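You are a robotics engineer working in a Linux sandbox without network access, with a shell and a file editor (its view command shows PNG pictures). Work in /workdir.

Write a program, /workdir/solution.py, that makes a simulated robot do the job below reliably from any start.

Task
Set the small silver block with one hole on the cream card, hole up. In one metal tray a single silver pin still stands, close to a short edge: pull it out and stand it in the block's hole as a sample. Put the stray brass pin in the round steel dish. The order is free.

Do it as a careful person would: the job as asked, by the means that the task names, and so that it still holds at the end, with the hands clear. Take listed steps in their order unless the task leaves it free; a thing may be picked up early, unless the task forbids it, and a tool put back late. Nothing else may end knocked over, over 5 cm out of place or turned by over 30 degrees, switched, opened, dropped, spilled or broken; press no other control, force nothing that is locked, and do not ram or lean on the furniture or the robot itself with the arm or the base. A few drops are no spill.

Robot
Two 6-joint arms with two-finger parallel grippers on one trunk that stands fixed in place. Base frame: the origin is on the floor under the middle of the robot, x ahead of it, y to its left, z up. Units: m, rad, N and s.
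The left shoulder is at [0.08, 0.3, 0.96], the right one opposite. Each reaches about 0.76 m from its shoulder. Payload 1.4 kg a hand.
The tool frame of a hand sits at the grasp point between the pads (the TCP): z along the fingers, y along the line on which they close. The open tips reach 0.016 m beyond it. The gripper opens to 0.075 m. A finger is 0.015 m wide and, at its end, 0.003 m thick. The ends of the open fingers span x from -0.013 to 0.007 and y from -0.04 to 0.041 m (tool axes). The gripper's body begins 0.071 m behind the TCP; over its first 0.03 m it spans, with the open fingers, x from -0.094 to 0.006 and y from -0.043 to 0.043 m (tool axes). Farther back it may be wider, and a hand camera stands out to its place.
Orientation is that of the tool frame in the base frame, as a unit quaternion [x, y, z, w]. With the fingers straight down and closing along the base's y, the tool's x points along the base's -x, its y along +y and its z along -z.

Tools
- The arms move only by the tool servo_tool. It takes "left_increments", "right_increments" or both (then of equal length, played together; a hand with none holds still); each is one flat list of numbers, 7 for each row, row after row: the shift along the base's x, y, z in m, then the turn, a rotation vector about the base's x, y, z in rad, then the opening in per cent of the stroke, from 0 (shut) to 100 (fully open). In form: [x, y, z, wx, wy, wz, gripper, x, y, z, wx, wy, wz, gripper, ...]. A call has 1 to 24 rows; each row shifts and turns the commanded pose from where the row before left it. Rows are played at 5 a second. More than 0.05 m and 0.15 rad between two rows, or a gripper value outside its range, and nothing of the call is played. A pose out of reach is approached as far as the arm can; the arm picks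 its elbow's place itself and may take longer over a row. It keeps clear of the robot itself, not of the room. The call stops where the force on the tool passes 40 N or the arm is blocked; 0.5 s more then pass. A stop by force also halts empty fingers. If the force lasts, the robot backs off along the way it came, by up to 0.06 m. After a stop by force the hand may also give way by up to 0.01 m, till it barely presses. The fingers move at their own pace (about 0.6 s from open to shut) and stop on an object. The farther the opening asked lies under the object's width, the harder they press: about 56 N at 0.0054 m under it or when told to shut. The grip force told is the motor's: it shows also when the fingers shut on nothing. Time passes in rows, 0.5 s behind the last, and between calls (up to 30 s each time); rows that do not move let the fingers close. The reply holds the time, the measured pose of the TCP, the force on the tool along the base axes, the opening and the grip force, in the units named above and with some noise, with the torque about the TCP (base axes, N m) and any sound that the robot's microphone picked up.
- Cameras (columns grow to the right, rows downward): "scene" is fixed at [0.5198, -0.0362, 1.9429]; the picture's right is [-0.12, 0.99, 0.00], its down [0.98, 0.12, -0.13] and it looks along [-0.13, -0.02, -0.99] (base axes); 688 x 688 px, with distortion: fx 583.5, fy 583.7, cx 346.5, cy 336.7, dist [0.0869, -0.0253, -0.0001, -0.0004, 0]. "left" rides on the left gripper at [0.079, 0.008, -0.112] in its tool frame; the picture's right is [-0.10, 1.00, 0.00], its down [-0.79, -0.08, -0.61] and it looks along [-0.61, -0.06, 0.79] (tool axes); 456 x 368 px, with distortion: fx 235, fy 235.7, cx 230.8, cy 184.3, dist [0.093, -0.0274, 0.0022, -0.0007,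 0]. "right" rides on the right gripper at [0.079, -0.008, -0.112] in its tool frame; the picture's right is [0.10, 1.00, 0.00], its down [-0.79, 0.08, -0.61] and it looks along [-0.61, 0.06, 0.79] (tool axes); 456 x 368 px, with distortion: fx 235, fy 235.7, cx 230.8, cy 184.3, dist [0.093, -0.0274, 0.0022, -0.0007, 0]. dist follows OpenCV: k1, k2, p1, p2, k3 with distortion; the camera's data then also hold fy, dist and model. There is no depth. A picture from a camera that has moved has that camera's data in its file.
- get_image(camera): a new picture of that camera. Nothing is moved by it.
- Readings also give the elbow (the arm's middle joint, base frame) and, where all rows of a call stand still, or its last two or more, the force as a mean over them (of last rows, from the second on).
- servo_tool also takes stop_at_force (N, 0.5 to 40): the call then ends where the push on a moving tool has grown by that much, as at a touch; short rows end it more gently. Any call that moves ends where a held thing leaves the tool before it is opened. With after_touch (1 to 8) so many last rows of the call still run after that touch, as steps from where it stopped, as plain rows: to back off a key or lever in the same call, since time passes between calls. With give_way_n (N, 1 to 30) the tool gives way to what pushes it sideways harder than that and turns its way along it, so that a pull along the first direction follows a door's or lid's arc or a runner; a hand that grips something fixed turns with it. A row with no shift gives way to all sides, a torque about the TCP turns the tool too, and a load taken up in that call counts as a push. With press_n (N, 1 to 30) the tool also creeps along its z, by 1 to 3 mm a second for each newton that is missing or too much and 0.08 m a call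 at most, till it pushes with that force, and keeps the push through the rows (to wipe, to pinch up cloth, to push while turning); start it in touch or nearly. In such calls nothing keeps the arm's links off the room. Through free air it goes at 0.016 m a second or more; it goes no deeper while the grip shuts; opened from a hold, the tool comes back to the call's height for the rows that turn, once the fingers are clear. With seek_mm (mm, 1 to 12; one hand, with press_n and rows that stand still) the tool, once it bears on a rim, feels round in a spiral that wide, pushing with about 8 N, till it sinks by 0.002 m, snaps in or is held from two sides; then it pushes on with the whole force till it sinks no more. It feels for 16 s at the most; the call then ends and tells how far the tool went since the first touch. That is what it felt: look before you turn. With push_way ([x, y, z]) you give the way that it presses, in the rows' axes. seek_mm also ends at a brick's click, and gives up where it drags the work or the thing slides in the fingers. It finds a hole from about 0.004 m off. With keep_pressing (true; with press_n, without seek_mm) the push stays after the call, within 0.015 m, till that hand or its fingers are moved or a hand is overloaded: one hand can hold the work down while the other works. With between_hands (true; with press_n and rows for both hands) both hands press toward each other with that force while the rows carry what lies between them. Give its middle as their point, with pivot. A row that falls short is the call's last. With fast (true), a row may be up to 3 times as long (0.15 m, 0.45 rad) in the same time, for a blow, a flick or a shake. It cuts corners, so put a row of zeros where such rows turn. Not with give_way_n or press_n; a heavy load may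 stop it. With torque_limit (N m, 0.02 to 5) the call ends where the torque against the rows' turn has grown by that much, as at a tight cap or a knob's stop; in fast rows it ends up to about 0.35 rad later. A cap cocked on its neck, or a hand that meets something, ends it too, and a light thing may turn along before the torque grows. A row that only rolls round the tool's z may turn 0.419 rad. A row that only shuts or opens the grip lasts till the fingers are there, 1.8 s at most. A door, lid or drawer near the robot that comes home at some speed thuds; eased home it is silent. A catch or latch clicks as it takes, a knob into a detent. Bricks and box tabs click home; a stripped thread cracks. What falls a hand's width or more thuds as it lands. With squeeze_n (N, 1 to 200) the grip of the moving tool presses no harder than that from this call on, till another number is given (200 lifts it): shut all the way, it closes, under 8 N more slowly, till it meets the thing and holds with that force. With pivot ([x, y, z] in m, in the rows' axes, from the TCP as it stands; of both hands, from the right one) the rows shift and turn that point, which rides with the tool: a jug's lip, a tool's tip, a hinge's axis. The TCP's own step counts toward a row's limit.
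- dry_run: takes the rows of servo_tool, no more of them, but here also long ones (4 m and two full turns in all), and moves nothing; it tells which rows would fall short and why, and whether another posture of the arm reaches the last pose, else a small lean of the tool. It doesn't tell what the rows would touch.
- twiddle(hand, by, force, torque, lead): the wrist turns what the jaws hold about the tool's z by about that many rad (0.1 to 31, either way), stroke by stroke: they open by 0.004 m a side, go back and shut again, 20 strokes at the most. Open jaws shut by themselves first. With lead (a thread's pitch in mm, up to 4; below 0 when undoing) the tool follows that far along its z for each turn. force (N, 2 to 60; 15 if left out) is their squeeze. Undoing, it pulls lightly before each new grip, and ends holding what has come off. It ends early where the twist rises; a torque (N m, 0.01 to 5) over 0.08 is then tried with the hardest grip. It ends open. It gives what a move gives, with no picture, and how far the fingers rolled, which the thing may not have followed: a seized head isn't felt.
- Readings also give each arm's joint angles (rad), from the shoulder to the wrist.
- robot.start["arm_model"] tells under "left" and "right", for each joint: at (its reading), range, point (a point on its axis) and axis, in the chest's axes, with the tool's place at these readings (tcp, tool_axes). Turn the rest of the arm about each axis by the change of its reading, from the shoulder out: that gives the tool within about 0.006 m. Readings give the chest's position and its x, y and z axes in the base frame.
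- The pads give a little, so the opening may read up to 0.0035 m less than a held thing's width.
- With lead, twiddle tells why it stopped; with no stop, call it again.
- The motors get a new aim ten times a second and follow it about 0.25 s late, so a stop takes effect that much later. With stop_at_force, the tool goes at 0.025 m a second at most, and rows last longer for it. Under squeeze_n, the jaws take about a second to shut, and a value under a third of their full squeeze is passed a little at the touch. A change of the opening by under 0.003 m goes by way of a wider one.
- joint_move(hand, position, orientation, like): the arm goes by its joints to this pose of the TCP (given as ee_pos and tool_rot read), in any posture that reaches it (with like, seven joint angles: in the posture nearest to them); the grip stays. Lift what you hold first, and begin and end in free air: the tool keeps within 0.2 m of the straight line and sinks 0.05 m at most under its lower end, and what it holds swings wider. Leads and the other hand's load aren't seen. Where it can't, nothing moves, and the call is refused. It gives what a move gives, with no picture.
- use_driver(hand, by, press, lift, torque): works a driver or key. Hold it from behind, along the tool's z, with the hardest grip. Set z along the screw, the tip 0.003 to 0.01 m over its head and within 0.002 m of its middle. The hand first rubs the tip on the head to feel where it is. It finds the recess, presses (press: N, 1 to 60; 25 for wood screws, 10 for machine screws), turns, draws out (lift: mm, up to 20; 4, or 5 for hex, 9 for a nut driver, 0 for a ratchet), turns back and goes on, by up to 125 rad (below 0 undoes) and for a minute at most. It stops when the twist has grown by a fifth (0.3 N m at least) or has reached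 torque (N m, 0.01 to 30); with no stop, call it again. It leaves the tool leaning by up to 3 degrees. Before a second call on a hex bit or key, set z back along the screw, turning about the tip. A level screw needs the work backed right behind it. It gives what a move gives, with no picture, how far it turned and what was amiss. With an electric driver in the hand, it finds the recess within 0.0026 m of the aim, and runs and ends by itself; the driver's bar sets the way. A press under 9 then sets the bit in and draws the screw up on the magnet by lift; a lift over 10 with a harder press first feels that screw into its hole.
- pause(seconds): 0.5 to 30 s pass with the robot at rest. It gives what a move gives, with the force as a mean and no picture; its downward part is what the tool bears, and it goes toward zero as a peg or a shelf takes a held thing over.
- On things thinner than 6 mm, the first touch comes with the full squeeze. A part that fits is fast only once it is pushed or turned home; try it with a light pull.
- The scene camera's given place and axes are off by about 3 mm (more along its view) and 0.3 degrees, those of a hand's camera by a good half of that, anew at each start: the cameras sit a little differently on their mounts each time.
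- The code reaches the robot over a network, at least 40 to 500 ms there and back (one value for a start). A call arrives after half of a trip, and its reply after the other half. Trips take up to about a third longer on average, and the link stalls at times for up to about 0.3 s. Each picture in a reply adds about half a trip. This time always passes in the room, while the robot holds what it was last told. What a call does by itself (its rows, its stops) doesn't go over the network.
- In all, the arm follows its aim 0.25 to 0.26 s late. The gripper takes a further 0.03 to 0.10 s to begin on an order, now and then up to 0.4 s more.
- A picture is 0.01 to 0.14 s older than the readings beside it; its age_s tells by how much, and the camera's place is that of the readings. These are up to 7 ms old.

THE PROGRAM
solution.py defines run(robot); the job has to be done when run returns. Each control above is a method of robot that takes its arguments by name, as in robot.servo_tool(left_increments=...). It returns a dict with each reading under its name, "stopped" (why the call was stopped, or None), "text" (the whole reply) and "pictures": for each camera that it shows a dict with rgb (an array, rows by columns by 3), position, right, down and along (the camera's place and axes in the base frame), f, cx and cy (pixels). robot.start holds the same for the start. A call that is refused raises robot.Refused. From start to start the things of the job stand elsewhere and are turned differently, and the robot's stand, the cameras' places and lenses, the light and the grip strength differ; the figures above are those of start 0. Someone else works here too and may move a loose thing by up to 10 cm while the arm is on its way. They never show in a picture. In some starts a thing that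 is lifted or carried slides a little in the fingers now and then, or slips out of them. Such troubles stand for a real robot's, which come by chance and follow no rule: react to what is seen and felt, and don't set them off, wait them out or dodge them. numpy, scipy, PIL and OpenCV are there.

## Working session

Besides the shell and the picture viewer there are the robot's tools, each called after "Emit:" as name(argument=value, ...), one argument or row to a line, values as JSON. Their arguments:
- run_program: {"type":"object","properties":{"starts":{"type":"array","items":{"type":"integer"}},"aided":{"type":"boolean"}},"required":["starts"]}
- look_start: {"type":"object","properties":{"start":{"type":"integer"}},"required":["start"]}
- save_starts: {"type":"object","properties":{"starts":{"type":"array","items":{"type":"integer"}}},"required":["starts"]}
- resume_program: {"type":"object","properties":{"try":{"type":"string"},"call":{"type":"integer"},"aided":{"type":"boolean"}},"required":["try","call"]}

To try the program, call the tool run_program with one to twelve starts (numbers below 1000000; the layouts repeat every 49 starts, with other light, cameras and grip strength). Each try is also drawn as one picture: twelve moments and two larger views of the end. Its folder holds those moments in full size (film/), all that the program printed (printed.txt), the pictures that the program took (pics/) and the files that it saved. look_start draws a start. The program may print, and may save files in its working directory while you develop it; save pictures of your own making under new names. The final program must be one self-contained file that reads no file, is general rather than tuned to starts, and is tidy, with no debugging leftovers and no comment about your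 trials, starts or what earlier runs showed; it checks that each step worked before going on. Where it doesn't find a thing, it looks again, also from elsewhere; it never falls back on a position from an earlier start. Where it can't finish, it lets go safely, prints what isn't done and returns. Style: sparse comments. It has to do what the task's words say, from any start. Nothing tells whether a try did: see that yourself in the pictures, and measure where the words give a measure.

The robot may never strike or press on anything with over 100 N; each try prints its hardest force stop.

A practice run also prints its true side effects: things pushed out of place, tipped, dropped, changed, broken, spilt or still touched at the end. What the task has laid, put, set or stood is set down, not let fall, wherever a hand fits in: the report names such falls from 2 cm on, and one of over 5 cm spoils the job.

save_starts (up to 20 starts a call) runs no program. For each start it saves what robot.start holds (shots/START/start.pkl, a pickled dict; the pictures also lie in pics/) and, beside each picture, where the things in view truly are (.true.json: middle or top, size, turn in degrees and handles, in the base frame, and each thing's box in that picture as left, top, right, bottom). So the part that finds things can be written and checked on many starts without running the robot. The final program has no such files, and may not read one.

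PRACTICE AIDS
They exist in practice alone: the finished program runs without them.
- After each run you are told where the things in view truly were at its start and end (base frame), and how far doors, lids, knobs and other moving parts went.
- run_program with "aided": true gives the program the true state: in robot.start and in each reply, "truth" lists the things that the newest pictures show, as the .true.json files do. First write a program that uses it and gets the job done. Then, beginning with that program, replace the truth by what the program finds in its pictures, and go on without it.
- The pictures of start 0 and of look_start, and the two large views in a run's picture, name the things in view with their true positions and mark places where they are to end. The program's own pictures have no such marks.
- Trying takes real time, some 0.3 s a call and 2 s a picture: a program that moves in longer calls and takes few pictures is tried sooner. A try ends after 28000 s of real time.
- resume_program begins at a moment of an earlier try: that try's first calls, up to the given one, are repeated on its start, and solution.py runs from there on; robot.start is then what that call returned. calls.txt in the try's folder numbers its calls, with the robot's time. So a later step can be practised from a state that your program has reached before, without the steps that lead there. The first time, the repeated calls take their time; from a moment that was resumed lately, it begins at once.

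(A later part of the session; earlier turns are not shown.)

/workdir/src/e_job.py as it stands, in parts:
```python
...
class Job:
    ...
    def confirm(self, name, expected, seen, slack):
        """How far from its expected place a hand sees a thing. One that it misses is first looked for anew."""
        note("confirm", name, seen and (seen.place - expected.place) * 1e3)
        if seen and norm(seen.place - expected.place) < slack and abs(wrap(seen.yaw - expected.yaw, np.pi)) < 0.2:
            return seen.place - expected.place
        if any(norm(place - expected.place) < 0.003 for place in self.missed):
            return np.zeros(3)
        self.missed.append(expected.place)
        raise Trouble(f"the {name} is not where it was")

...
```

Emit:
run_program(
  starts=[226,227,228,229,230,231,232,233,234,235,236,237],
)

```text
start 226: the program ran to its end; ended at 246 s after 139 calls; force stops 0; side effects: none; picture: runs/028_start226/film.png
truly, at the start (base frame, m): sample stand middle [0.581, -0.446, 0.912], turned 53.0 degrees; route card middle [0.632, -0.335, 0.9], turned 23.0 degrees; marked pin middle [0.515, -0.16, 0.923], turned -131.0 degrees; sample stand hole top [0.581, -0.446, 0.904], turned 53.0 degrees; brass pin middle [0.53, -0.056, 0.922], turned 0.0 degrees; steel dish middle [0.424, 0.147, 0.918], turned 4.0 degrees; oily pin middle [0.423, 0.161, 0.907], turned 97.0 degrees; oily pin middle [0.425, 0.132, 0.907], turned 91.0 degrees; vee block middle [0.69, 0.444, 0.914], turned -90.0 degrees; aluminium tag middle [0.675, 0.544, 0.901], turned -93.0 degrees
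truly, at the end (base frame, m): sample stand middle [0.632, -0.34, 0.912], turned 87.0 degrees; route card middle [0.632, -0.335, 0.9], turned 23.0 degrees; marked pin middle [0.632, -0.34, 0.924], turned -133.0 degrees; sample stand hole top [0.632, -0.34, 0.904], turned 87.0 degrees; brass pin middle [0.426, 0.147, 0.907], turned -85.0 degrees; steel dish middle [0.425, 0.145, 0.918], turned 3.0 degrees
truly, parts that move: start button slides from 0 (shut) to 4 (open) mm: -0 at the start, -0 to -0 on the way, -0 at the end; laser switch turns from 0 (shut) to 90 (open) degrees: 90 at the start, 90 to 90 on the way, 90 at the end; lamp switch turns from 0 (shut) to 90 (open) degrees: 90 at the start, 90 to 90 on the way, 90 at the end

start 227: the program ran to its end; ended at 240 s after 139 calls; force stops 0; side effects: none; picture: runs/028_start227/film.png
truly, at the start (base frame, m): sample stand middle [0.531, -0.385, 0.912], turned -95.0 degrees; route card middle [0.627, -0.186, 0.9], turned 69.0 degrees; marked pin middle [0.515, -0.065, 0.923], turned -131.0 degrees; sample stand hole top [0.531, -0.385, 0.904], turned -95.0 degrees; brass pin middle [0.53, 0.039, 0.922], turned 0.0 degrees; steel dish middle [0.574, 0.214, 0.918], turned 30.0 degrees; oily pin middle [0.567, 0.226, 0.907], turned 123.0 degrees; oily pin middle [0.582, 0.201, 0.907], turned 117.0 degrees; outfeed pin tray middle [0.55, 0.009, 0.909], turned -90.0 degrees
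truly, at the end (base frame, m): sample stand middle [0.628, -0.192, 0.912], turned -78.0 degrees; route card middle [0.627, -0.186, 0.9], turned 69.0 degrees; marked pin middle [0.627, -0.192, 0.924], turned -150.0 degrees; sample stand hole top [0.628, -0.192, 0.904], turned -78.0 degrees; brass pin middle [0.575, 0.214, 0.907], turned -57.0 degrees; steel dish middle [0.574, 0.214, 0.918], turned 30.0 degrees
truly, parts that move: start button slides from 0 (shut) to 4 (open) mm: -0 at the start, -0 to -0 on the way, -0 at the end; laser switch turns from 0 (shut) to 90 (open) degrees: 90 at the start, 90 to 90 on the way, 90 at the end; lamp switch turns from 0 (shut) to 90 (open) degrees: 90 at the start, 90 to 90 on the way, 90 at the end

start 228: the program ran to its end; ended at 277 s after 164 calls; force stops 0; side effects: none; picture: runs/028_start228/film.png
truly, at the start (base frame, m): sample stand middle [0.557, -0.32, 0.912], turned -97.0 degrees; route card middle [0.65, -0.166, 0.9], turned -108.0 degrees; marked pin middle [0.465, -0.047, 0.923], turned -131.0 degrees; sample stand hole top [0.557, -0.32, 0.904], turned -97.0 degrees; brass pin middle [0.48, 0.057, 0.922], turned 0.0 degrees; steel dish middle [0.604, 0.252, 0.918], turned 91.0 degrees; oily pin middle [0.59, 0.252, 0.907], turned -176.0 degrees; oily pin middle [0.619, 0.252, 0.907], turned 178.0 degrees; outfeed pin tray middle [0.5, 0.027, 0.909], turned -90.0 degrees; vee block middle [0.64, 0.557, 0.914], turned -90.0 degrees; start button middle [0.645, -0.662, 0.962], slid to -0.0 (shut 0.0, open 0.004)
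truly, at the end (base frame, m): sample stand middle [0.65, -0.164, 0.912], turned -77.0 degrees; route card middle [0.65, -0.166, 0.9], turned -108.0 degrees; marked pin middle [0.65, -0.163, 0.924], turned -145.0 degrees; sample stand hole top [0.65, -0.164, 0.904], turned -77.0 degrees; brass pin middle [0.605, 0.254, 0.907], turned 2.0 degrees; steel dish middle [0.604, 0.252, 0.918], turned 91.0 degrees
truly, parts that move: start button slides from 0 (shut) to 4 (open) mm: -0 at the start, -0 to -0 on the way, -0 at the end

start 229: the program ran to its end; ended at 323 s after 204 calls; force stops 0; side effects: none; picture: runs/028_start229/film.png
truly, at the start (base frame, m): sample stand middle [0.515, -0.44, 0.912], turned -22.0 degrees; route card middle [0.508, -0.286, 0.9], turned -36.0 degrees; marked pin middle [0.465, -0.141, 0.923], turned -131.0 degrees; sample stand hole top [0.515, -0.44, 0.904], turned -22.0 degrees; brass pin middle [0.48, -0.037, 0.922], turned 0.0 degrees; steel dish middle [0.428, 0.24, 0.918], turned -90.0 degrees; oily pin middle [0.413, 0.24, 0.907], turned -3.0 degrees; oily pin middle [0.442, 0.24, 0.907], turned 3.0 degrees; vee block middle [0.64, 0.463, 0.914], turned -90.0 degrees; aluminium tag middle [0.625, 0.563, 0.901], turned -93.0 degrees; outfeed pin tray middle [0.5, -0.067, 0.909], turned -90.0 degrees
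truly, at the end (base frame, m): sample stand middle [0.507, -0.291, 0.912], turned -36.0 degrees; route card middle [0.508, -0.286, 0.9], turned -36.0 degrees; marked pin middle [0.508, -0.291, 0.924], turned 177.0 degrees; sample stand hole top [0.507, -0.291, 0.904], turned -36.0 degrees; brass pin middle [0.427, 0.241, 0.907], turned -1.0 degrees; steel dish middle [0.428, 0.24, 0.918], turned -90.0 degrees; oily pin middle [0.413, 0.24, 0.907], turned -3.0 degrees; oily pin middle [0.442, 0.24, 0.907], turned 3.0 degrees; aluminium tag middle [0.625, 0.563, 0.901], turned -93.0 degrees
truly, parts that move: start button slides from 0 (shut) to 4 (open) mm: -0 at the start, -0 to -0 on the way, -0 at the end; laser switch turns from 0 (shut) to 90 (open) degrees: 90 at the start, 90 to 90 on the way, 90 at the end; focus button slides from 0 (shut) to 4 (open) mm: -0 at the start, -0 to -0 on the way, -0 at the end; lamp switch turns from 0 (shut) to 90 (open) degrees: 90 at the start, 90 to 90 on the way, 90 at the end

start 230: the program ran to its end; ended at 292 s after 143 calls; force stops 0; side effects: none; picture: runs/028_start230/film.png
truly, at the start (base frame, m): sample stand middle [0.602, -0.487, 0.912], turned -124.0 degrees; route card middle [0.58, -0.328, 0.9], turned -124.0 degrees; marked pin middle [0.515, -0.2, 0.923], turned -131.0 degrees; sample stand hole top [0.602, -0.487, 0.904], turned -124.0 degrees; brass pin middle [0.53, -0.096, 0.922], turned 0.0 degrees; steel dish middle [0.676, 0.101, 0.918], turned 63.0 degrees; vee block middle [0.69, 0.404, 0.914], turned -90.0 degrees; oily pin middle [0.663, 0.107, 0.907], turned 156.0 degrees; aluminium tag middle [0.675, 0.504, 0.901], turned -93.0 degrees; oily pin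 middle [0.689, 0.094, 0.907], turned 150.0 degrees
truly, at the end (base frame, m): sample stand middle [0.581, -0.334, 0.912], turned -123.0 degrees; route card middle [0.58, -0.328, 0.9], turned -124.0 degrees; marked pin middle [0.581, -0.334, 0.924], turned -162.0 degrees; sample stand hole top [0.581, -0.334, 0.904], turned -123.0 degrees; brass pin middle [0.674, 0.104, 0.907], turned -27.0 degrees; steel dish middle [0.676, 0.101, 0.918], turned 63.0 degrees
truly, parts that move: start button slides from 0 (shut) to 4 (open) mm: -0 at the start, -0 to -0 on the way, -0 at the end; laser switch turns from 0 (shut) to 90 (open) degrees: 90 at the start, 90 to 90 on the way, 90 at the end; focus button slides from 0 (shut) to 4 (open) mm: -0 at the start, -0 to -0 on the way, -0 at the end; lamp switch turns from 0 (shut) to 90 (open) degrees: 90 at the start, 90 to 90 on the way, 90 at the end

start 231: the program ran to its end; ended at 269 s after 148 calls; force stops 0; side effects: none; picture: runs/028_start231/film.png
truly, at the start (base frame, m): sample stand middle [0.572, -0.281, 0.912], turned 64.0 degrees; route card middle [0.638, -0.176, 0.9], turned -144.0 degrees; marked pin middle [0.565, -0.069, 0.923], turned -131.0 degrees; sample stand hole top [0.572, -0.281, 0.904], turned 64.0 degrees; brass pin middle [0.58, 0.035, 0.922], turned 0.0 degrees; steel dish middle [0.605, 0.286, 0.918], turned 129.0 degrees; oily pin middle [0.594, 0.277, 0.907], turned -138.0 degrees; oily pin middle [0.617, 0.295, 0.907], turned -144.0 degrees; outfeed pin tray middle [0.6, 0.005, 0.909], turned -90.0 degrees
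truly, at the end (base frame, m): sample stand middle [0.638, -0.18, 0.912], turned 36.0 degrees; route card middle [0.638, -0.176, 0.9], turned -144.0 degrees; marked pin middle [0.638, -0.18, 0.924], turned 176.0 degrees; sample stand hole top [0.638, -0.18, 0.904], turned 36.0 degrees; brass pin middle [0.603, 0.289, 0.907], turned 38.0 degrees; steel dish middle [0.605, 0.286, 0.918], turned 129.0 degrees
Trouble: the right hand has lost its hold.

start 232: the program ran to its end; ended at 278 s after 143 calls; force stops 0; side effects: none; picture: runs/028_start232/film.png
truly, at the start (base frame, m): sample stand middle [0.505, -0.431, 0.912], turned -42.0 degrees; route card middle [0.543, -0.191, 0.9], turned 85.0 degrees; marked pin middle [0.515, -0.093, 0.923], turned -131.0 degrees; sample stand hole top [0.505, -0.431, 0.904], turned -42.0 degrees; brass pin middle [0.53, 0.011, 0.922], turned 0.0 degrees; steel dish middle [0.587, 0.183, 0.918], turned 50.0 degrees; oily pin middle [0.576, 0.192, 0.907], turned 143.0 degrees; oily pin middle [0.599, 0.173, 0.907], turned 137.0 degrees; outfeed pin tray middle [0.55, -0.019, 0.909], turned -90.0 degrees; vee block middle [0.69, 0.511, 0.914], turned -90.0 degrees
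truly, at the end (base frame, m): sample stand middle [0.538, -0.191, 0.912], turned -95.0 degrees; route card middle [0.543, -0.191, 0.9], turned 85.0 degrees; sample stand hole top [0.538, -0.191, 0.904], turned -95.0 degrees; brass pin middle [0.589, 0.184, 0.907], turned -37.0 degrees; steel dish middle [0.587, 0.183, 0.918], turned 50.0 degrees
truly, parts that move: start button slides from 0 (shut) to 4 (open) mm: -0 at the start, -0 to -0 on the way, -0 at the end; laser switch turns from 0 (shut) to 90 (open) degrees: 90 at the start, 90 to 90 on the way, 90 at the end; focus button slides from 0 (shut) to 4 (open) mm: -0 at the start, -0 to -0 on the way, -0 at the end; park button slides from 0 (shut) to 4 (open) mm: -0 at the start, -0 to -0 on the way, -0 at the end

start 233: the program ran to its end; ended at 297 s after 145 calls; force stops 0; side effects: none; picture: runs/028_start233/film.png
truly, at the start (base frame, m): sample stand middle [0.446, -0.324, 0.912], turned -53.0 degrees; route card middle [0.463, -0.2, 0.9], turned -177.0 degrees; sample stand hole top [0.446, -0.324, 0.904], turned -53.0 degrees; brass pin middle [0.53, 0.084, 0.922], turned 0.0 degrees; steel dish middle [0.546, 0.296, 0.918], turned 29.0 degrees; oily pin middle [0.539, 0.308, 0.907], turned 122.0 degrees; oily pin middle [0.553, 0.283, 0.907], turned 116.0 degrees; outfeed pin tray middle [0.55, 0.054, 0.909], turned -90.0 degrees; start button middle [0.695, -0.612, 0.962], slid to -0.0 (shut 0.0, open 0.004); focus button middle [0.695, -0.67, 0.962], slid to -0.0 (shut 0.0, open 0.004)
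truly, at the end (base frame, m): sample stand middle [0.461, -0.204, 0.912], turned 3.0 degrees; route card middle [0.463, -0.2, 0.9], turned -177.0 degrees; marked pin middle [0.461, -0.204, 0.924], turned -109.0 degrees; sample stand hole top [0.461, -0.204, 0.904], turned 3.0 degrees; brass pin middle [0.545, 0.296, 0.907], turned -56.0 degrees; steel dish middle [0.546, 0.296, 0.918], turned 29.0 degrees; oily pin middle [0.539, 0.308, 0.907], turned 122.0 degrees
truly, parts that move: start button slides from 0 (shut) to 4 (open) mm: -0 at the start, -0 to -0 on the way, -0 at the end; focus button slides from 0 (shut) to 4 (open) mm: -0 at the start, -0 to -0 on the way, -0 at the end; laser switch turns from 0 (shut) to 90 (open) degrees: 90 at the start, 90 to 90 on the way, 90 at the end

start 234: the program ran to its end; ended at 263 s after 143 calls; force stops 0; side effects: none; picture: runs/028_start234/film.png
truly, at the start (base frame, m): sample stand middle [0.479, -0.158, 0.912], turned 90.0 degrees; route card middle [0.595, -0.142, 0.9], turned 168.0 degrees; marked pin middle [0.448, -0.054, 0.923], turned -131.0 degrees; sample stand hole top [0.479, -0.158, 0.904], turned 90.0 degrees; brass pin middle [0.463, 0.05, 0.922], turned 0.0 degrees; steel dish middle [0.487, 0.24, 0.918], turned -142.0 degrees; oily pin middle [0.478, 0.252, 0.907], turned -55.0 degrees; oily pin middle [0.496, 0.229, 0.907], turned -49.0 degrees; outfeed pin tray middle [0.483, 0.02, 0.909], turned -90.0 degrees; vee block middle [0.623, 0.55, 0.914], turned -90.0 degrees
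truly, at the end (base frame, m): sample stand middle [0.599, -0.146, 0.912], turned 16.0 degrees; route card middle [0.595, -0.142, 0.9], turned 168.0 degrees; marked pin middle [0.599, -0.146, 0.924], turned 142.0 degrees; sample stand hole top [0.599, -0.146, 0.904], turned 16.0 degrees; brass pin middle [0.493, 0.236, 0.907], turned 136.0 degrees; steel dish middle [0.491, 0.239, 0.918], turned -138.0 degrees; oily pin middle [0.48, 0.249, 0.907], turned 128.0 degrees; vee block middle [0.623, 0.55, 0.914], turned -90.0 degrees; aluminium tag middle [0.608, 0.65, 0.901], turned -93.0 degrees; oily pin middle [0.495, 0.228, 0.907], turned -42.0 degrees

start 235: the program ran to its end; ended at 292 s after 147 calls; force stops 0; side effects: none; picture: runs/028_start235/film.png
truly, at the start (base frame, m): sample stand middle [0.659, -0.314, 0.912], turned -23.0 degrees; route card middle [0.683, -0.192, 0.9], turned 84.0 degrees; marked pin middle [0.565, -0.086, 0.923], turned -131.0 degrees; sample stand hole top [0.659, -0.314, 0.904], turned -23.0 degrees; brass pin middle [0.58, 0.018, 0.922], turned 0.0 degrees; steel dish middle [0.547, 0.164, 0.918], turned 35.0 degrees; oily pin middle [0.539, 0.175, 0.907], turned 128.0 degrees; oily pin middle [0.556, 0.152, 0.907], turned 122.0 degrees; outfeed pin tray middle [0.6, -0.012, 0.909], turned -90.0 degrees
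truly, at the end (base frame, m): sample stand middle [0.684, -0.198, 0.912], turned 9.0 degrees; route card middle [0.683, -0.192, 0.9], turned 84.0 degrees; marked pin middle [0.684, -0.198, 0.924], turned -123.0 degrees; sample stand hole top [0.684, -0.198, 0.904], turned 9.0 degrees; brass pin middle [0.546, 0.163, 0.907], turned 125.0 degrees; steel dish middle [0.547, 0.164, 0.918], turned 35.0 degrees

start 236: the program ran to its end; ended at 242 s after 130 calls; force stops 0; side effects: none; picture: runs/028_start236/film.png
truly, at the start (base frame, m): sample stand middle [0.53, -0.075, 0.912], turned -102.0 degrees; route card middle [0.559, -0.158, 0.9], turned -159.0 degrees; marked pin middle [0.478, -0.004, 0.923], turned -131.0 degrees; sample stand hole top [0.53, -0.075, 0.904], turned -102.0 degrees; brass pin middle [0.493, 0.1, 0.922], turned 0.0 degrees; steel dish middle [0.528, 0.329, 0.918], turned 116.0 degrees; oily pin middle [0.515, 0.323, 0.907], turned -151.0 degrees; oily pin middle [0.542, 0.336, 0.907], turned -157.0 degrees; outfeed pin tray middle [0.513, 0.07, 0.909], turned -90.0 degrees
truly, at the end (base frame, m): sample stand middle [0.557, -0.154, 0.912], turned -159.0 degrees; route card middle [0.559, -0.158, 0.9], turned -159.0 degrees; marked pin middle [0.557, -0.154, 0.924], turned 163.0 degrees; sample stand hole top [0.557, -0.154, 0.904], turned -159.0 degrees; brass pin middle [0.53, 0.331, 0.907], turned 27.0 degrees; steel dish middle [0.528, 0.33, 0.918], turned 117.0 degrees; oily pin middle [0.516, 0.323, 0.907], turned -150.0 degrees; oily pin middle [0.542, 0.336, 0.907], turned -156.0 degrees

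start 237: the program ran to its end; ended at 269 s after 142 calls; force stops 0; side effects: none; picture: runs/028_start237/film.png
truly, at the start (base frame, m): sample stand middle [0.458, -0.201, 0.912], turned -151.0 degrees; route card middle [0.712, -0.148, 0.9], turned -12.0 degrees; sample stand hole top [0.458, -0.201, 0.904], turned -151.0 degrees; brass pin middle [0.58, 0.038, 0.922], turned 0.0 degrees; steel dish middle [0.678, 0.235, 0.918], turned -151.0 degrees; oily pin middle [0.671, 0.248, 0.907], turned -64.0 degrees; oily pin middle [0.685, 0.223, 0.907], turned -58.0 degrees; outfeed pin tray middle [0.6, 0.008, 0.909], turned -90.0 degrees
truly, at the end (base frame, m): sample stand middle [0.709, -0.15, 0.912], turned -166.0 degrees; route card middle [0.712, -0.148, 0.9], turned -12.0 degrees; marked pin middle [0.709, -0.15, 0.924], turned -157.0 degrees; sample stand hole top [0.709, -0.15, 0.904], turned -166.0 degrees; brass pin middle [0.685, 0.239, 0.907], turned 100.0 degrees; steel dish middle [0.678, 0.235, 0.918], turned -151.0 degrees
```

```bash
cd /workdir; python tmp/sum.py 028 | sed 's/TROUBLE the//g; s/is not where it was/?/g; s/\[[0-9]*\] survey/s/g; s/NOMOUNT 0,0,0/N/g; s/ from [-0-9.,]* to//g' | cut -c1-420
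```

```text
start226 m-1,-1,0; brass 1,1; dish 0,4; m3,0,0; pin 0.20/0.08; tilt 38; feel n=15 -6.6,-0.1,-2.7 show 0.0 seat -11 -16 -19; empty 0.0; block 2,2
start227 m4,-1,-2; brass 1,0; dish 2,1; m1,-1,1; pin 0.22/0.07; tilt 30; feel n=12 -1.5,0.3,-1.7 show 0.0 seat -2 -8 -12 -16 -20; block -6,4; empty 0.0
start228 m-1,-1,0; brass 0,2; dish 1,4; m-2,-0,1; pin 0.19/0.07; tilt 28; feel n=18 -4.1,-1.1,-1.6 show 0.0 seat -5 -13 -20; empty 0.0; empty 0.6; block 1,-5; empty 0.0
start229 m-2,-1,0; brass 1,0; dish -2,2; m0,0,-1; pin 0.21/0.09; tilt 30; feel n=16 -1.4,0.1,0.2 show 0.0 seat -0 -0 -0 -0 -0; feel n=18 -2.7,-0.0,-0.9 show 0.0 seat -5 -11 -18; block -0,1
start230 m-2,0,0; brass 1,-0; dish 5,-1; m0,0,0; pin 0.19/0.09; tilt 40; feel n=16 -1.1,0.0,-0.2 show 0.0 seat -0 -0 -1 -6 -19; empty 0.0; block 2,5; empty 0.0
start231 m1,2,0; brass 1,1; dish 2,1; N; m-0,0,4; pin 0.19/0.08; tilt 36; feel n=11 -1.9,0.1,-3.3 show 0.0 seat -7 -13 -17; block -1,2; [112] STOPPED time: 190.2; [112]  right hand has lost its hold; block -1,2
start232 m1,0,0; brass 1,0; dish -0,4; m0,-3,0; pin 0.21/0.08; tilt 28; feel n=11 -1.7,0.1,-2.2 show 0.0 seat -2 -8 -13 -17; empty 0.0; block -1,-3
start233 m2,2,-1; brass 1,0; dish 0,-1; m2,-0,1; pin 0.22/0.06; tilt 28; feel n=18 -0.6,0.0,-0.5 show 0.0 seat -2 -7 -14 -19; block 0,-0
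start234 m-1,-0,1; brass 0,0; dish 0,3; m4,1,0; pin 0.20/0.07; tilt 28; feel n=12 -2.0,-0.0,-1.8 show 0.0 seat -3 -11 -16 -20; block -3,2
start235 N; m2,0,-1; brass 1,-0; dish 2,-1; m1,-1,2; pin 0.18/0.07; tilt 44; feel n=18 -5.2,0.0,-2.2 show 0.0 seat -5 -8 -10 -14 -18; block -1,3
start236 m-1,0,2; brass 0,0; dish 2,4; m1,0,1; pin 0.23/0.13; tilt 36; feel n=12 -2.0,-0.5,-1.7 show 0.0 seat -2 -7 -11 -16 -20; block -0,1
start237 m1,0,4; brass -1,2; dish 9,1; m-2,-0,0; pin 0.20/0.08; tilt 30; feel n=9 -3.1,0.3,-0.3 show 0.0 seat -2 -8 -13 -18; block -4,0
```

```bash
cd /workdir && cat b.sh && wc -l src/*.py && cat src/a_base.py src/b_tray.py
```

```text
# usage: b.sh extra-file|- [replay-run N]
cd /workdir; X=$1; [ "$X" = "-" ] && X=""
cat src/[a-y]*.py $X src/z_shim.py > solution.py
[ -n "$2" ] && sed -i "s/^_REPLAY = None/_REPLAY = ('$2', $3)/" solution.py
python -m py_compile solution.py
  217 src/a_base.py
  127 src/b_tray.py
  254 src/c_find.py
  343 src/d_arm.py
  540 src/e_job.py
   37 src/z_shim.py
 1518 total
"""Stands the silver pin in the block, sets the block on the card, and puts the brass pin in the dish."""
import copy
import time
from collections import Counter
from contextlib import suppress
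from dataclasses import dataclass

import cv2
import numpy as np
from scipy import ndimage
from scipy.optimize import least_squares, minimize
from scipy.spatial import cKDTree
from scipy.spatial.transform import Rotation

DEG = np.pi / 180
UP = np.array([0.0, 0.0, 1.0])

BENCH = 0.900
TRAY_TOP = BENCH + 0.019
TRAY_SIZE = np.array([0.142, 0.192])
GRID = np.array([15, 20])
PITCH = 0.0087
BLOCK_TOP = BENCH + 0.024
BLOCK_SIZE = np.array([0.050, 0.040])
BLOCK_WEIGHT = 3.7
HOLE_RADIUS = 0.00325
CARD_SIZE = np.array([0.105, 0.074])
DISH_RADIUS = 0.044
DISH_FLOOR_RADIUS = 0.036
DISH_RIM = BENCH + 0.035
DISH_FLOOR = BENCH + 0.004
OVER_DISH = DISH_RIM + 0.012
CARRY = DISH_RIM + 0.05
CLEAR = BENCH + 0.085
PIN_RADIUS = 0.003
PIN_LENGTH = 0.040
PIN_PROUD = 0.024
PIN_AXIS = np.linspace([-PIN_LENGTH / 2, 0], [PIN_LENGTH / 2, 0], 11)

TRIES = 6
STROKE = 0.075
PINCH = np.array([-0.001, 0.0, 0.008])
NIP = np.array([0.003, 0.0, 0.012])
TIP = np.array([0.006, 0.0, 0.016])
FINGER = np.array([[[0.007, 0.004, 0.017], [0.001, 0.004, 0.017], [0.001, -0.001, 0.017], [0.007, -0.001, 0.017]],
                   [[0.007, 0.009, -0.01], [-0.013, 0.009, -0.01], [-0.013, -0.001, -0.01], [0.007, -0.001, -0.01]],
                   [[0.007, 0.028, -0.05], [-0.03, 0.028, -0.05], [-0.03, -0.001, -0.05], [0.007, -0.001, -0.05]],
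                   [[0.007, 0.028, -0.08], [-0.03, 0.028, -0.08], [-0.03, -0.04, -0.08], [0.007, -0.04, -0.08]]])
FINGERTIPS = np.array([[0.0055, -0.0396, 0.016], [0.0055, 0.0396, 0.016]])


class Trouble(Exception):
    """A step did not work out."""


# ---------------------------------------------------------------- geometry

def rot(vector):
    return cv2.Rodrigues(np.asarray(vector, float))[0]


def rotvec(R):
    return Rotation.from_matrix(R).as_rotvec()


def norm(a):
    return np.linalg.norm(a, axis=-1)


def wrap(angle, period=2 * np.pi):
    return (angle + period / 2) % period - period / 2


def heading(yaw):
    return np.array([np.cos(yaw), np.sin(yaw), 0.0])


def at_height(xy, z):
    xy = np.asarray(xy, float)[..., :2]
    return np.concatenate([xy, np.broadcast_to(z, xy.shape[:-1])[..., None]], -1)


def tool_axes(yaw, tilt):
    """Jaws closing level and across `yaw`, fingers swung out from straight down by `tilt`."""
    return rot(UP * yaw) @ rot([0, -tilt, 0]) @ np.diag([-1.0, 1.0, -1.0])


@dataclass
class Thing:
    place: np.ndarray
    yaw: float = 0.0

    def world(self, local):
        return self.place + at_height(local, 0.0) @ rot(UP * self.yaw).T

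    def box(self, size):
        top = self.world(np.array([[-1, -1], [1, -1], [1, 1], [-1, 1]]) * size / 2)
        return np.concatenate([top, at_height(top, BENCH)])

    def local(self, points):
        return (at_height(points, 0.0) - self.place) @ rot(UP * self.yaw)[:, :2]


# ---------------------------------------------------------------- pictures

def blur(image, sigma):
    return cv2.GaussianBlur(image, (0, 0), sigma)


def sample(image, uv):
    return ndimage.map_coordinates(image, [uv[..., 1], uv[..., 0]], order=1, mode="nearest")


def peaks(score, floor, size):
    """Local maxima as sub-pixel (row, column), strongest first, and their values."""
    top = (score == cv2.dilate(score, np.ones((size, size)))) & (score > floor)
    top[[0, -1]] = top[:, [0, -1]] = False
    i, j = np.nonzero(top)
    mid = score[i, j]
    shift = [0.5 * (a - b) / (a + b - 2 * mid - 1e-9)
             for a, b in ((score[i - 1, j], score[i + 1, j]), (score[i, j - 1], score[i, j + 1]))]
    order = np.argsort(-mid)
    return np.c_[i + shift[0], j + shift[1]][order], mid[order]


class View:
    """One picture with the pose of its camera."""

    def __init__(self, picture):
        self.rgb = np.asarray(picture["rgb"], np.float32)
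        self.shade = np.log(self.rgb.mean(2) + 12)
        self.p = np.array(picture["position"], float)
        axes = np.array([picture["right"], picture["down"], picture["along"]])
        self.R = Rotation.from_matrix(axes.T).as_matrix()
        self.focal = np.array([picture["f"], picture.get("fy", picture["f"])])
        self.centre = np.array([picture["cx"], picture["cy"]])
        self.dist = np.array(picture.get("dist", np.zeros(5)), float)
        self.fitted = False
        self.free = np.pad(np.ones(np.array(self.shade.shape) - 4, np.float32), 2)

    def distort(self, xy):
        k1, k2, p1, p2, k3 = self.dist
        x, y = np.moveaxis(np.clip(xy, -1.3, 1.3), -1, 0)
        r = np.minimum(x * x + y * y, 2.0)
        skew = np.stack([2 * p1 * x * y + p2 * (r + 2 * x * x), p1 * (r + 2 * y * y) + 2 * p2 * x * y], -1)
        return xy * (1 + r * (k1 + r * (k2 + r * k3)))[..., None] + skew

    def project(self, points):
        c = (np.asarray(points) - self.p) @ self.R
        return self.distort(c[..., :2] / np.maximum(c[..., 2:], 1e-4)) * self.focal + self.centre

    def ray(self, uv):
        xy = seen = (np.asarray(uv) - self.centre) / self.focal
        for _ in range(8):
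            xy = xy + seen - self.distort(xy)
        way = at_height(xy, 1.0) @ self.R.T
        return way / norm(way)[..., None]

    def locate(self, uv, z):
        way = self.ray(uv)
        return self.p + way * ((z - self.p[2]) / np.minimum(way[..., 2], -1e-3))[..., None]

    def without(self, points):
        """The view with what these points span left out."""
        view = copy.copy(self)
        view.free = self.free.copy()
        points = np.reshape(points, (-1, 3))
        points = points[(points - self.p) @ self.R[:, 2] > 0.01]
        if len(points):
            cv2.fillConvexPoly(view.free, cv2.convexHull(np.round(self.project(points)).astype(np.int32)), 0)
        return view

    def changed_since(self, earlier, points=()):
        """The view with only what has changed since an earlier one, and what these points span."""
        change = blur(self.shade - earlier.shade, 1.5)
        kept = (np.abs(change - np.median(change)) > 0.1) * self.free + self.free - self.without(points).free
        view = copy.copy(self)
        view.free = self.free * (cv2.dilate(kept, np.ones((25, 25))) > 0)
        return view

    def shows(self, points):
        return sample(self.free, self.project(np.atleast_2d(points))) > 0.99


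def yellowness(view):
    red, green, blue = np.moveaxis(view.rgb + 12, -1, 0)
    return np.log((red + green) / (2 * blue))


class Plan:
    """A view redrawn from straight above on a level plane; rows run along x, columns along y."""

    def __init__(self, view, area, z, step):
        centre, half = area
        count = (np.broadcast_to(half, 2) / step).astype(int)
        self.view, self.step, self.z = view, step, z
        self.origin = np.asarray(centre[:2]) - count * step
        self.points = self.world(np.stack(np.indices(2 * count + 1), -1))
        self.uv = view.project(self.points).astype(np.float32)
        self.shade = self.redraw(view.shade)
        self.free = self.redraw(view.free) > 0.99

    def redraw(self, image):
        return cv2.remap(image, self.uv, None, cv2.INTER_CUBIC, borderMode=cv2.BORDER_REPLICATE)

    def world(self, cells):
        return at_height(self.origin + np.asarray(cells) * self.step, self.z)

    def dark_spots(self, floor):
        """Places of dark spots of a pin hole's size, and their contrast."""
        score = blur(self.shade, 0.0035 / self.step) - blur(self.shade, 0.0018 / self.step)
        size = int(0.002 / self.step) * 2 + 1
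        score[cv2.erode(self.free.astype(np.uint8), np.ones((2 * size - 1,) * 2)) == 0] = 0
        cells, contrast = peaks(score, floor, size)
        return self.world(cells), contrast


# ---------------------------------------------------------------- the tray

TRAY_HOLES = (np.stack(np.indices(GRID), -1) - (GRID - 1) / 2) * PITCH


def warp(H, cells):
    q = at_height(cells, 1.0) @ H.T
    return q[..., :2] / q[..., 2:]


def grow_lattice(spots, yaw):
    """The largest hole lattice among the spots: its cells and their spots."""
    best = np.zeros((0, 2), int), np.zeros((0, 2))
    if len(spots) < 30:
        return best
    tree = cKDTree(spots)
    axes = rot(UP * yaw)[:2, :2].T * PITCH
    steps = [(spots[tree.query(spots + a)[1]] - spots[tree.query(spots - a)[1]]) / 2 for a in axes]
    misfit = sum(tree.query(spots + i * steps[0] + j * steps[1])[0] for i in (-1, 0, 1) for j in (-1, 0, 1))
    misfit += sum(norm(step - a) > 0.35 * PITCH for step, a in zip(steps, axes))
    for seed in np.argsort(misfit)[:5]:
        H = np.array([[*steps[0][seed], 0], [*steps[1][seed], 0], [*spots[seed], 1]]).T
        for reach in (1, 2, 3, 4, 6, 8, 11, 15, 20, 20):
            cells = np.mgrid[-reach:reach + 1, -reach:reach + 1].reshape(2, -1).T
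            gap, index = tree.query(np.nan_to_num(warp(H, cells)))
            cells, hits = cells[gap < 0.17 * PITCH], spots[index[gap < 0.17 * PITCH]]
            if len(cells) < 7 or misfit[seed] > 1:
                break
            if reach < 3:
                H[:2] = np.linalg.lstsq(at_height(cells, 1.0), hits, rcond=None)[0].T
            else:
                H = cv2.findHomography(cells.astype(float), hits)[0]
            if H is None:
                break
            if len(cells) >= len(best[0]):
                best = cells, hits
    return best


def match_tray(spots, yaw):
    """Pairs spots with the tray's holes; tells also whether the grid's edges left no doubt."""
    cells, hits = grow_lattice(spots[:, :2], yaw)
    if len(cells) < 50:
        return None
    filled = np.zeros((81, 81), np.float32)
    filled[tuple((cells + 40).T)] = 1
    count = cv2.matchTemplate(filled, np.ones(GRID, np.float32), cv2.TM_CCORR)
    second, first = np.sort(count.ravel())[-2:]
    cells = cells + 40 - np.unravel_index(np.argmax(count), count.shape)
    inside = ((cells >= 0) & (cells < GRID)).all(1)
    return TRAY_HOLES[tuple(cells[inside].T)], at_height(hits[inside], TRAY_TOP), first - second > 2.5


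def fit_thing(local, points):
    a, b = local - local.mean(0), points[:, :2] - points[:, :2].mean(0)
    yaw = np.arctan2(np.sum(a[:, 0] * b[:, 1] - a[:, 1] * b[:, 0]), np.sum(a * b))
    return Thing(points.mean(0) - rot(UP * yaw) @ at_height(local.mean(0), 0.0), yaw)


def fit_camera(view, points, uv):
    """The view with its camera put where it sees the points at these pixels."""
    fitted = copy.copy(view)
    fitted.fitted = True

    def misfit(x):
        fitted.p, fitted.R = view.p + 0.01 * x[:3], rot(0.05 * x[3:]) @ view.R
        return (fitted.project(points) - uv).ravel()

    misfit(least_squares(misfit, np.zeros(6), loss="soft_l1", f_scale=0.3).x)
    return fitted


def fit_to_tray(view, tray):
    """The view with its camera fitted to the tray's holes, their number, and whether the tray's edges confirm it."""
    fitted, found = view, None
    for _ in range(2):
        match = match_tray(Plan(fitted, (tray.place, 0.15), TRAY_TOP, 0.0006).dark_spots(0.04)[0], tray.yaw)
        if match is None:
            break
        holes, spots, sure = match
        skip = np.round(np.mean(tray.local(spots) - holes, 0) / PITCH) * PITCH
        fitted = fit_camera(fitted, tray.world(holes + skip), fitted.project(spots))
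        if not sure:
            skip = np.round((tray.local(fitted.p) - tray.local(view.p)) / PITCH) * PITCH
        fitted.p = fitted.p + tray.place - tray.world(skip)
        found = fitted, len(holes), sure
    return found


def find_tray(view, area):
    spots = Plan(view, area, TRAY_TOP, 0.001).dark_spots(0.03)[0]
    spots = spots[cKDTree(spots).query_ball_point(spots, 2.5 * PITCH, return_length=True) >= 7]
    pairs = cKDTree(spots).query_pairs(1.15 * PITCH, output_type="ndarray")
    links = spots[pairs[:, 0]] - spots[pairs[:, 1]]
    yaw = np.angle(np.sum(np.exp(4j * np.arctan2(links[:, 1], links[:, 0])))) / 4
    matches = [match_tray(spots, yaw + turn) for turn in (0, np.pi / 2)]
    matches = [m for m in matches if m and m[2] and len(m[0]) > 170]
    return fit_thing(*max(matches, key=lambda m: len(m[0]))[:2]) if matches else None


def oddness(view, tray):
    """For each hole, how much the space above it differs from that above its neighbours."""
    holes = tray.world(TRAY_HOLES)
    side = np.cross(holes - view.p, UP)
    side /= norm(side)[..., None]
    height, across = np.mgrid[0.001:PIN_PROUD:14j, -0.0025:0.0025:5j].reshape(2, -1, 1)
    body = holes[:, :, None] + height * UP + across * side[:, :, None]
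    behind = view.locate(view.project(body), TRAY_TOP)
    free = view.free * (cv2.dilate(yellowness(view), np.ones((5, 5))) < 0.7)
    image = np.where(free > 0, view.shade, np.nan)
    seen, odd = sample(image, view.project(body)), []
    for step in ((1, 0), (-1, 0), (0, 1), (0, -1), (1, 1), (1, -1), (-1, 1), (-1, -1)):
        change = sample(image, view.project(behind + tray.world(PITCH * np.array(step)) - tray.place)) - seen
        count = np.isfinite(change).sum(-1)
        odd.append(np.where(count > 45, np.nansum(np.minimum(np.abs(change), 0.5), -1) / (count + 1e-9), np.nan))
    return np.fmin.reduce(odd)


def find_standing_pin(views, tray):
    """The hole in which a pin stands."""
    odd = np.array([oddness(view, tray) for view in views])
    odd = np.nan_to_num(odd - np.nanmedian(odd, (1, 2), keepdims=True), nan=0.02)
    score = np.sqrt(np.maximum(odd, 0)).mean(0) ** 2
    note("  pin?", np.unravel_index(np.argmax(score), GRID), np.sort(score.ravel())[-4:], odd.reshape(len(odd), -1)[:, np.argmax(score)])
    return tray.world(TRAY_HOLES.reshape(-1, 2)[np.argmax(score)]) if score.max() > 0.06 else None
```

```bash
cd /workdir && cat src/c_find.py
```

```text
# ---------------------------------------------------------------- outlines

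TURNS = 24


def rectangle(size, pieces=(1, 1)):
    """Anticlockwise edge pieces, each as its two ends."""
    corners = np.array([[-1, -1], [1, -1], [1, 1], [-1, 1], [-1, -1]]) * size / 2
    stops = np.concatenate([np.linspace(corners[i], corners[i + 1], pieces[i % 2], endpoint=False)
                            for i in range(4)])
    return np.stack([stops, np.roll(stops, -1, 0)], 1)


def ring(radius, count):
    angles = np.arange(count) * 2 * np.pi / count
    return radius * np.c_[np.cos(angles), np.sin(angles)]


def circle(radius, pieces):
    stops = ring(radius * (1 + (np.pi / pieces) ** 2 / 3), pieces)
    return np.stack([stops, np.roll(stops, -1, 0)], 1)


def edge_strength(view, pieces, image=None):
    """How plainly a step or a thin line runs along each piece; nan where the piece is hidden."""
    ends = view.project(pieces)
    along = ends[..., 1, :] - ends[..., 0, :]
    across = along[..., ::-1] * [1, -1] / (norm(along)[..., None] + 1e-9)
    uv = ends[..., :1, :] + np.linspace(0.08, 0.92, 10)[:, None] * along[..., None, :]
    offsets = np.arange(-3, 3.1, 0.75)
    strip = uv[..., None, :] + offsets[:, None] * across[..., None, None, :]
    profile = sample(view.shade if image is None else image, strip).mean(-2)
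    window = np.exp(-offsets ** 2 / 4)
    wave = np.exp(1j * offsets)
    gabor = window * (wave - wave @ window / window.sum())
    strength = np.abs(profile @ gabor) / np.abs(gabor.imag).sum() * 2
    return np.where(sample(view.free, uv).min(-1) > 0.99, strength, np.nan)


def support(strength, scale=0.1):
    return np.nan_to_num(strength / (strength + scale), nan=0.25).mean(-1)


def climb(score, steps):
    """The offsets from zero, searched with these first steps, at which the score is highest."""
    simplex = np.vstack([np.zeros(len(steps)), np.eye(len(steps))]) - 0.25
    found = minimize(lambda x: -score(x * steps), simplex[0], method="Nelder-Mead",
                     options={"initial_simplex": simplex, "xatol": 0.03, "fatol": 1e-3, "maxfev": 250})
    return found.x * steps, -found.fun


def shifted(thing, x):
    return Thing(thing.place + [x[0], x[1], 0.0], thing.yaw + (x[2] if len(x) > 2 else 0.0))


def fit_outline(view, guess, edges, turn=0.06, image=None):
    """The pose near the guess at which a thing's edges lie best on the picture's, and how well they do."""
    x, score = climb(lambda x: support(edge_strength(view, edges(shifted(guess, x)), image)),
                     np.array([0.002, 0.002, turn] if turn else [0.002, 0.002]))
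    return shifted(guess, x), score


def line_steps(image):
    """For each direction of a half turn, the step across a short line: left side minus right."""
    down, right = np.gradient(blur(image, 0.7))
    x, y = np.mgrid[-6:7, -6:7]
    maps = []
    for angle in np.arange(TURNS) * np.pi / TURNS:
        c, s = np.cos(angle), np.sin(angle)
        kernel = np.exp(-(y * c - x * s) ** 2 / 0.8) * (np.hypot(x, y) < 6.2)
        maps.append(3 * cv2.filter2D((c * right - s * down).astype(np.float32), -1, kernel / kernel.sum()))
    return np.array(maps)


def edge_maps(plan):
    strength = np.abs(line_steps(plan.shade))
    strength = np.array([cv2.dilate(m, np.ones((2, 2))) for m in np.maximum(2 * strength - strength.max(0), 0)])
    return strength / (strength + 0.08)


def search(plan, maps, pieces, turns, count):
    """The likeliest poses of an outline."""
    maps = np.where(plan.free, maps, np.float32(0.2))
    scores = np.zeros((turns, *plan.free.shape), np.float32)
    for turn, score in enumerate(scores):
        for a, b in Thing(np.zeros(3), turn * np.pi / TURNS).world(pieces)[..., :2]:
            way = round(np.arctan2(*(b - a)[::-1]) / np.pi * TURNS) % len(maps)
            score += np.roll(maps[way], -np.round((a + b) / 2 / plan.step).astype(int), (0, 1))
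    cells = peaks(scores.max(0), 0.21 * len(pieces), 5)[0][:count]
    yaws = scores.argmax(0)[tuple(np.round(cells).astype(int).T)] * np.pi / TURNS
    return [Thing(*found) for found in zip(plan.world(cells), yaws)]


def best_of(candidates):
    return max(candidates, key=lambda pair: pair[0], default=(0, None))[1]


# ---------------------------------------------------------------- the loose things

def block_edges(view, block):
    top = block.world(rectangle(BLOCK_SIZE, (2, 2)))
    facing = np.sum(np.cross(top[:, 1] - top[:, 0], UP) * (view.p - top[:, 0]), 1) > 0.2 * norm(view.p - block.place)
    drop = UP * (BLOCK_TOP - BENCH)
    edges = [top, top[facing] - drop]
    if view.p[2] - block.place[2] < 0.8 * norm(view.p - block.place):
        corners = top[::2, 0][facing[::2] | np.roll(facing[::2], 1)]
        edges.append(np.stack([corners, corners - drop], 1))
    return np.concatenate(edges)


def top_marks(view, block):
    """How much the middle of the block's top stands out, and how uneven the rest of it is."""
    around = np.concatenate([ring(radius, 16) for radius in (0.010, 0.0125, 0.015)])
    middle = np.concatenate([ring(radius, 8) for radius in (0.001, 0.0025, 0.004)])
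    shade = sample(view.shade, view.project(block.world(around)))
    plane = np.linalg.lstsq(at_height(around, 1.0), shade, rcond=None)[0]
    mark = np.abs(sample(view.shade, view.project(block.world(middle))) - plane[2])
    return np.sort(mark)[-4:].mean(), np.percentile(np.abs(shade - at_height(around, 1.0) @ plane), 75)


def find_empty_block(view, area):
    found = []
    for hole in Plan(view, area, BLOCK_TOP, 0.001).dark_spots(0.05)[0]:
        mark, rough = top_marks(view, Thing(hole))
        plain = mark - 8 * rough - 0.3
        if plain > 0:
            for block in (Thing(hole, yaw) for yaw in np.arange(0, 180, 2) * DEG):
                found.append((support(edge_strength(view, block_edges(view, block))) + 0.2 * plain, block))
    return best_of(pair for pair in found if pair[0] > 0.4)


def find_block(view, area, expected):
    """The block by its edges, for when the pin hides its hole."""
    plan, found = Plan(view, area, BLOCK_TOP, 0.0015), []
    guesses = search(plan, edge_maps(plan), rectangle(BLOCK_SIZE, (3, 2)), TURNS, 10)
    for guess in filter(None, [expected, find_empty_block(view, area), *guesses]):
        block, score = fit_outline(view, guess, lambda block: block_edges(view, block))
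        mark, rough = top_marks(view, block)
        if score > 0.42 and mark > 0.04 + 1.5 * rough:
            found.append((score - 1.5 * rough + 0.25 * min(mark, 0.5), block))
    return best_of(found)


def track_hole(view, near, foot, doubt):
    """The block's hole from what shows of it beside the held pin."""
    plan = Plan(view, (near, 0.013), near[2], 0.0002)
    base, upper = view.locate(view.project([foot, foot + UP * 0.015]), near[2])
    along, across = np.moveaxis(Thing(base, np.arctan2(*(upper - base)[1::-1])).local(plan.points), -1, 0)
    beside = plan.free & (np.hypot(np.minimum(along, 0), across) > PIN_RADIUS + 0.0001)
    light = np.exp(plan.shade) - 12
    dark = np.clip(2.5 - 4 * light / np.median(light[norm(plan.points - near) < 0.011]), -1, 1) * beside
    disc = (np.hypot(*np.mgrid[-18:19, -18:19]) * plan.step < HOLE_RADIUS).astype(np.float32)
    share = cv2.filter2D(dark, -1, disc / disc.sum())
    best = np.unravel_index(np.argmax(share - 0.02 * np.log1p((norm(plan.points - near) / doubt) ** 2)), share.shape)
    return plan.points[best]


def hole_showing(view, hole):
    """How long the black stretch across the hole is, along the line of sight."""
    light = np.exp(view.shade) - 12
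    across = Thing(hole, np.arctan2(*(hole - view.p)[1::-1])).world(np.linspace([-0.005, 0], [0.003, 0], 40))
    top = np.median(sample(light, view.project(Thing(hole).world(ring(0.008, 24)))))
    return 0.008 * np.mean(sample(light, view.project(across)) < 0.3 * top)


def find_card(view, area):
    tint = 2.5 * (view.shade + yellowness(view))
    plan = Plan(view, area, BENCH, 0.002)
    steps = line_steps(plan.redraw(tint))
    steps = np.maximum(np.concatenate([steps, -steps]), 0)
    outline, found = rectangle(CARD_SIZE, (4, 3)), []
    for guess in search(plan, steps / (steps + 0.1), outline, TURNS, 6):
        card, score = fit_outline(view, guess, lambda card: card.world(outline), image=tint)
        inner, outer = (card.world(rectangle(CARD_SIZE + grow, (8, 6)).mean(1)) for grow in (-0.007, 0.007))
        seen = view.shows(inner) & view.shows(outer)
        brighter = sample(tint, view.project(inner)) > sample(tint, view.project(outer)) + 0.06
        if seen.sum() >= 12:
            found.append((score + brighter[seen].mean(), card))
    return best_of(pair for pair in found if pair[0] > 1.45)


def find_dish(view, area):
    plan, found = Plan(view, area, DISH_RIM, 0.002), []
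    for guess in search(plan, edge_maps(plan), circle(DISH_RADIUS, 16), 1, 6):
        dish, score = fit_outline(view, guess, lambda dish: dish.world(circle(DISH_RADIUS, 24)), turn=0)
        inner, outer = (np.median(sample(yellowness(view), view.project(dish.world(ring(radius, 24)))))
                        for radius in (0.03, 0.062))
        if score > 0.45 and abs(inner - outer) < 0.25:
            found.append((score, dish))
    return best_of(found)


def find_brass(view, area, z):
    """The brass pin, taken to lie with its axis at this height."""
    plan, found = Plan(view, area, z, 0.001 if np.max(area[1]) > 0.15 else 0.0005), []
    if not plan.free.any():
        return None
    tint = blur(plan.redraw(yellowness(view)), 0.0011 / plan.step)
    tint = (tint - np.median(tint[plan.free])) * plan.free
    redness = plan.redraw(np.log((view.rgb[..., 0] + 12) / (view.rgb[..., 1] + 12)))
    redness -= np.median(redness)
    labels, _ = ndimage.label(tint > 0.18)
    for label, box in enumerate(ndimage.find_objects(labels), 1):
        patch = tint[box] * (labels[box] == label)
        core = patch > 0.45 * np.percentile(patch[patch > 0], 90)
        points = plan.points[box][core]
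        if len(points) * plan.step ** 2 < 6e-5:
            continue
        axis = np.linalg.svd(points - points.mean(0), full_matrices=False)[2][0]
        pin = Thing(points.mean(0), np.arctan2(axis[1], axis[0]))
        low, high = np.percentile(pin.local(points), [1, 99], axis=0)
        length, width = high - low
        strength = patch[core].mean()
        if 0.022 < length < 0.056 and width < 0.022 and redness[box][core].mean() < 0.55 * strength:
            found.append((strength, Thing(pin.world([(low[0] + high[0]) / 2, 0]), pin.yaw)))
    return best_of(found)


def gap_to_pin(pin, points):
    along, across = np.moveaxis(np.abs(pin.local(points)), -1, 0)
    return np.maximum(along - PIN_LENGTH / 2, np.hypot(across, points[..., 2] - pin.place[2]) - PIN_RADIUS)


def bar_scores(plan, usable):
    """For each turn and place, how much a lying pin's outline there stands out from even ground."""
    ground = ndimage.median_filter(plan.shade, footprint=np.indices((21, 21)).sum(0) % 4 == 0)
    busy = np.abs(plan.shade - ground) + 1.5 * np.hypot(*np.gradient(blur(plan.shade, 0.7)))
    busy = np.where(usable, busy / (busy + 0.12), 0.25).astype(np.float32)
    x, y = np.mgrid[-30:31, -30:31] * plan.step
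    scores = []
    for angle in np.arange(TURNS) * np.pi / TURNS:
        along, across = np.abs(x * np.cos(angle) + y * np.sin(angle)), np.abs(y * np.cos(angle) - x * np.sin(angle))
        gap = np.maximum(along - PIN_LENGTH / 2, across - PIN_RADIUS)
        inside, beside = gap < 0.0003, (gap > 0.002) & (gap < 0.0065)
        scores.append(cv2.filter2D(busy, -1, inside / inside.sum() - beside / beside.sum()))
    return np.array(scores)


def pins_in_dish(view, dish):
    """The steel pins that already lie in the dish."""
    plan = Plan(view, (dish.place, 0.05), DISH_FLOOR + PIN_RADIUS, 0.001)
    through_mouth = norm(view.locate(plan.uv, DISH_RIM) - dish.place) < DISH_RADIUS - 0.004
    usable = through_mouth & (norm(dish.local(plan.points)) < DISH_FLOOR_RADIUS - 0.003)
    scores, pins = bar_scores(plan, usable), []
    for cell, score in zip(*peaks(scores.max(0) * usable, 0.2, 7)):
        by_turn = scores[:, round(cell[0]), round(cell[1])]
        weight = np.maximum(by_turn - 0.7 * score, 0)
        pin = Thing(plan.world(cell), np.angle(weight @ np.exp(2j * np.pi * np.arange(TURNS) / TURNS)) / 2)
        if all(gap_to_pin(other, pin.world(PIN_AXIS)).min() > 0.001 for other in pins):
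            pins.append(pin)
            note("  lying", pin.place, pin.yaw / DEG, score)
    return pins
```

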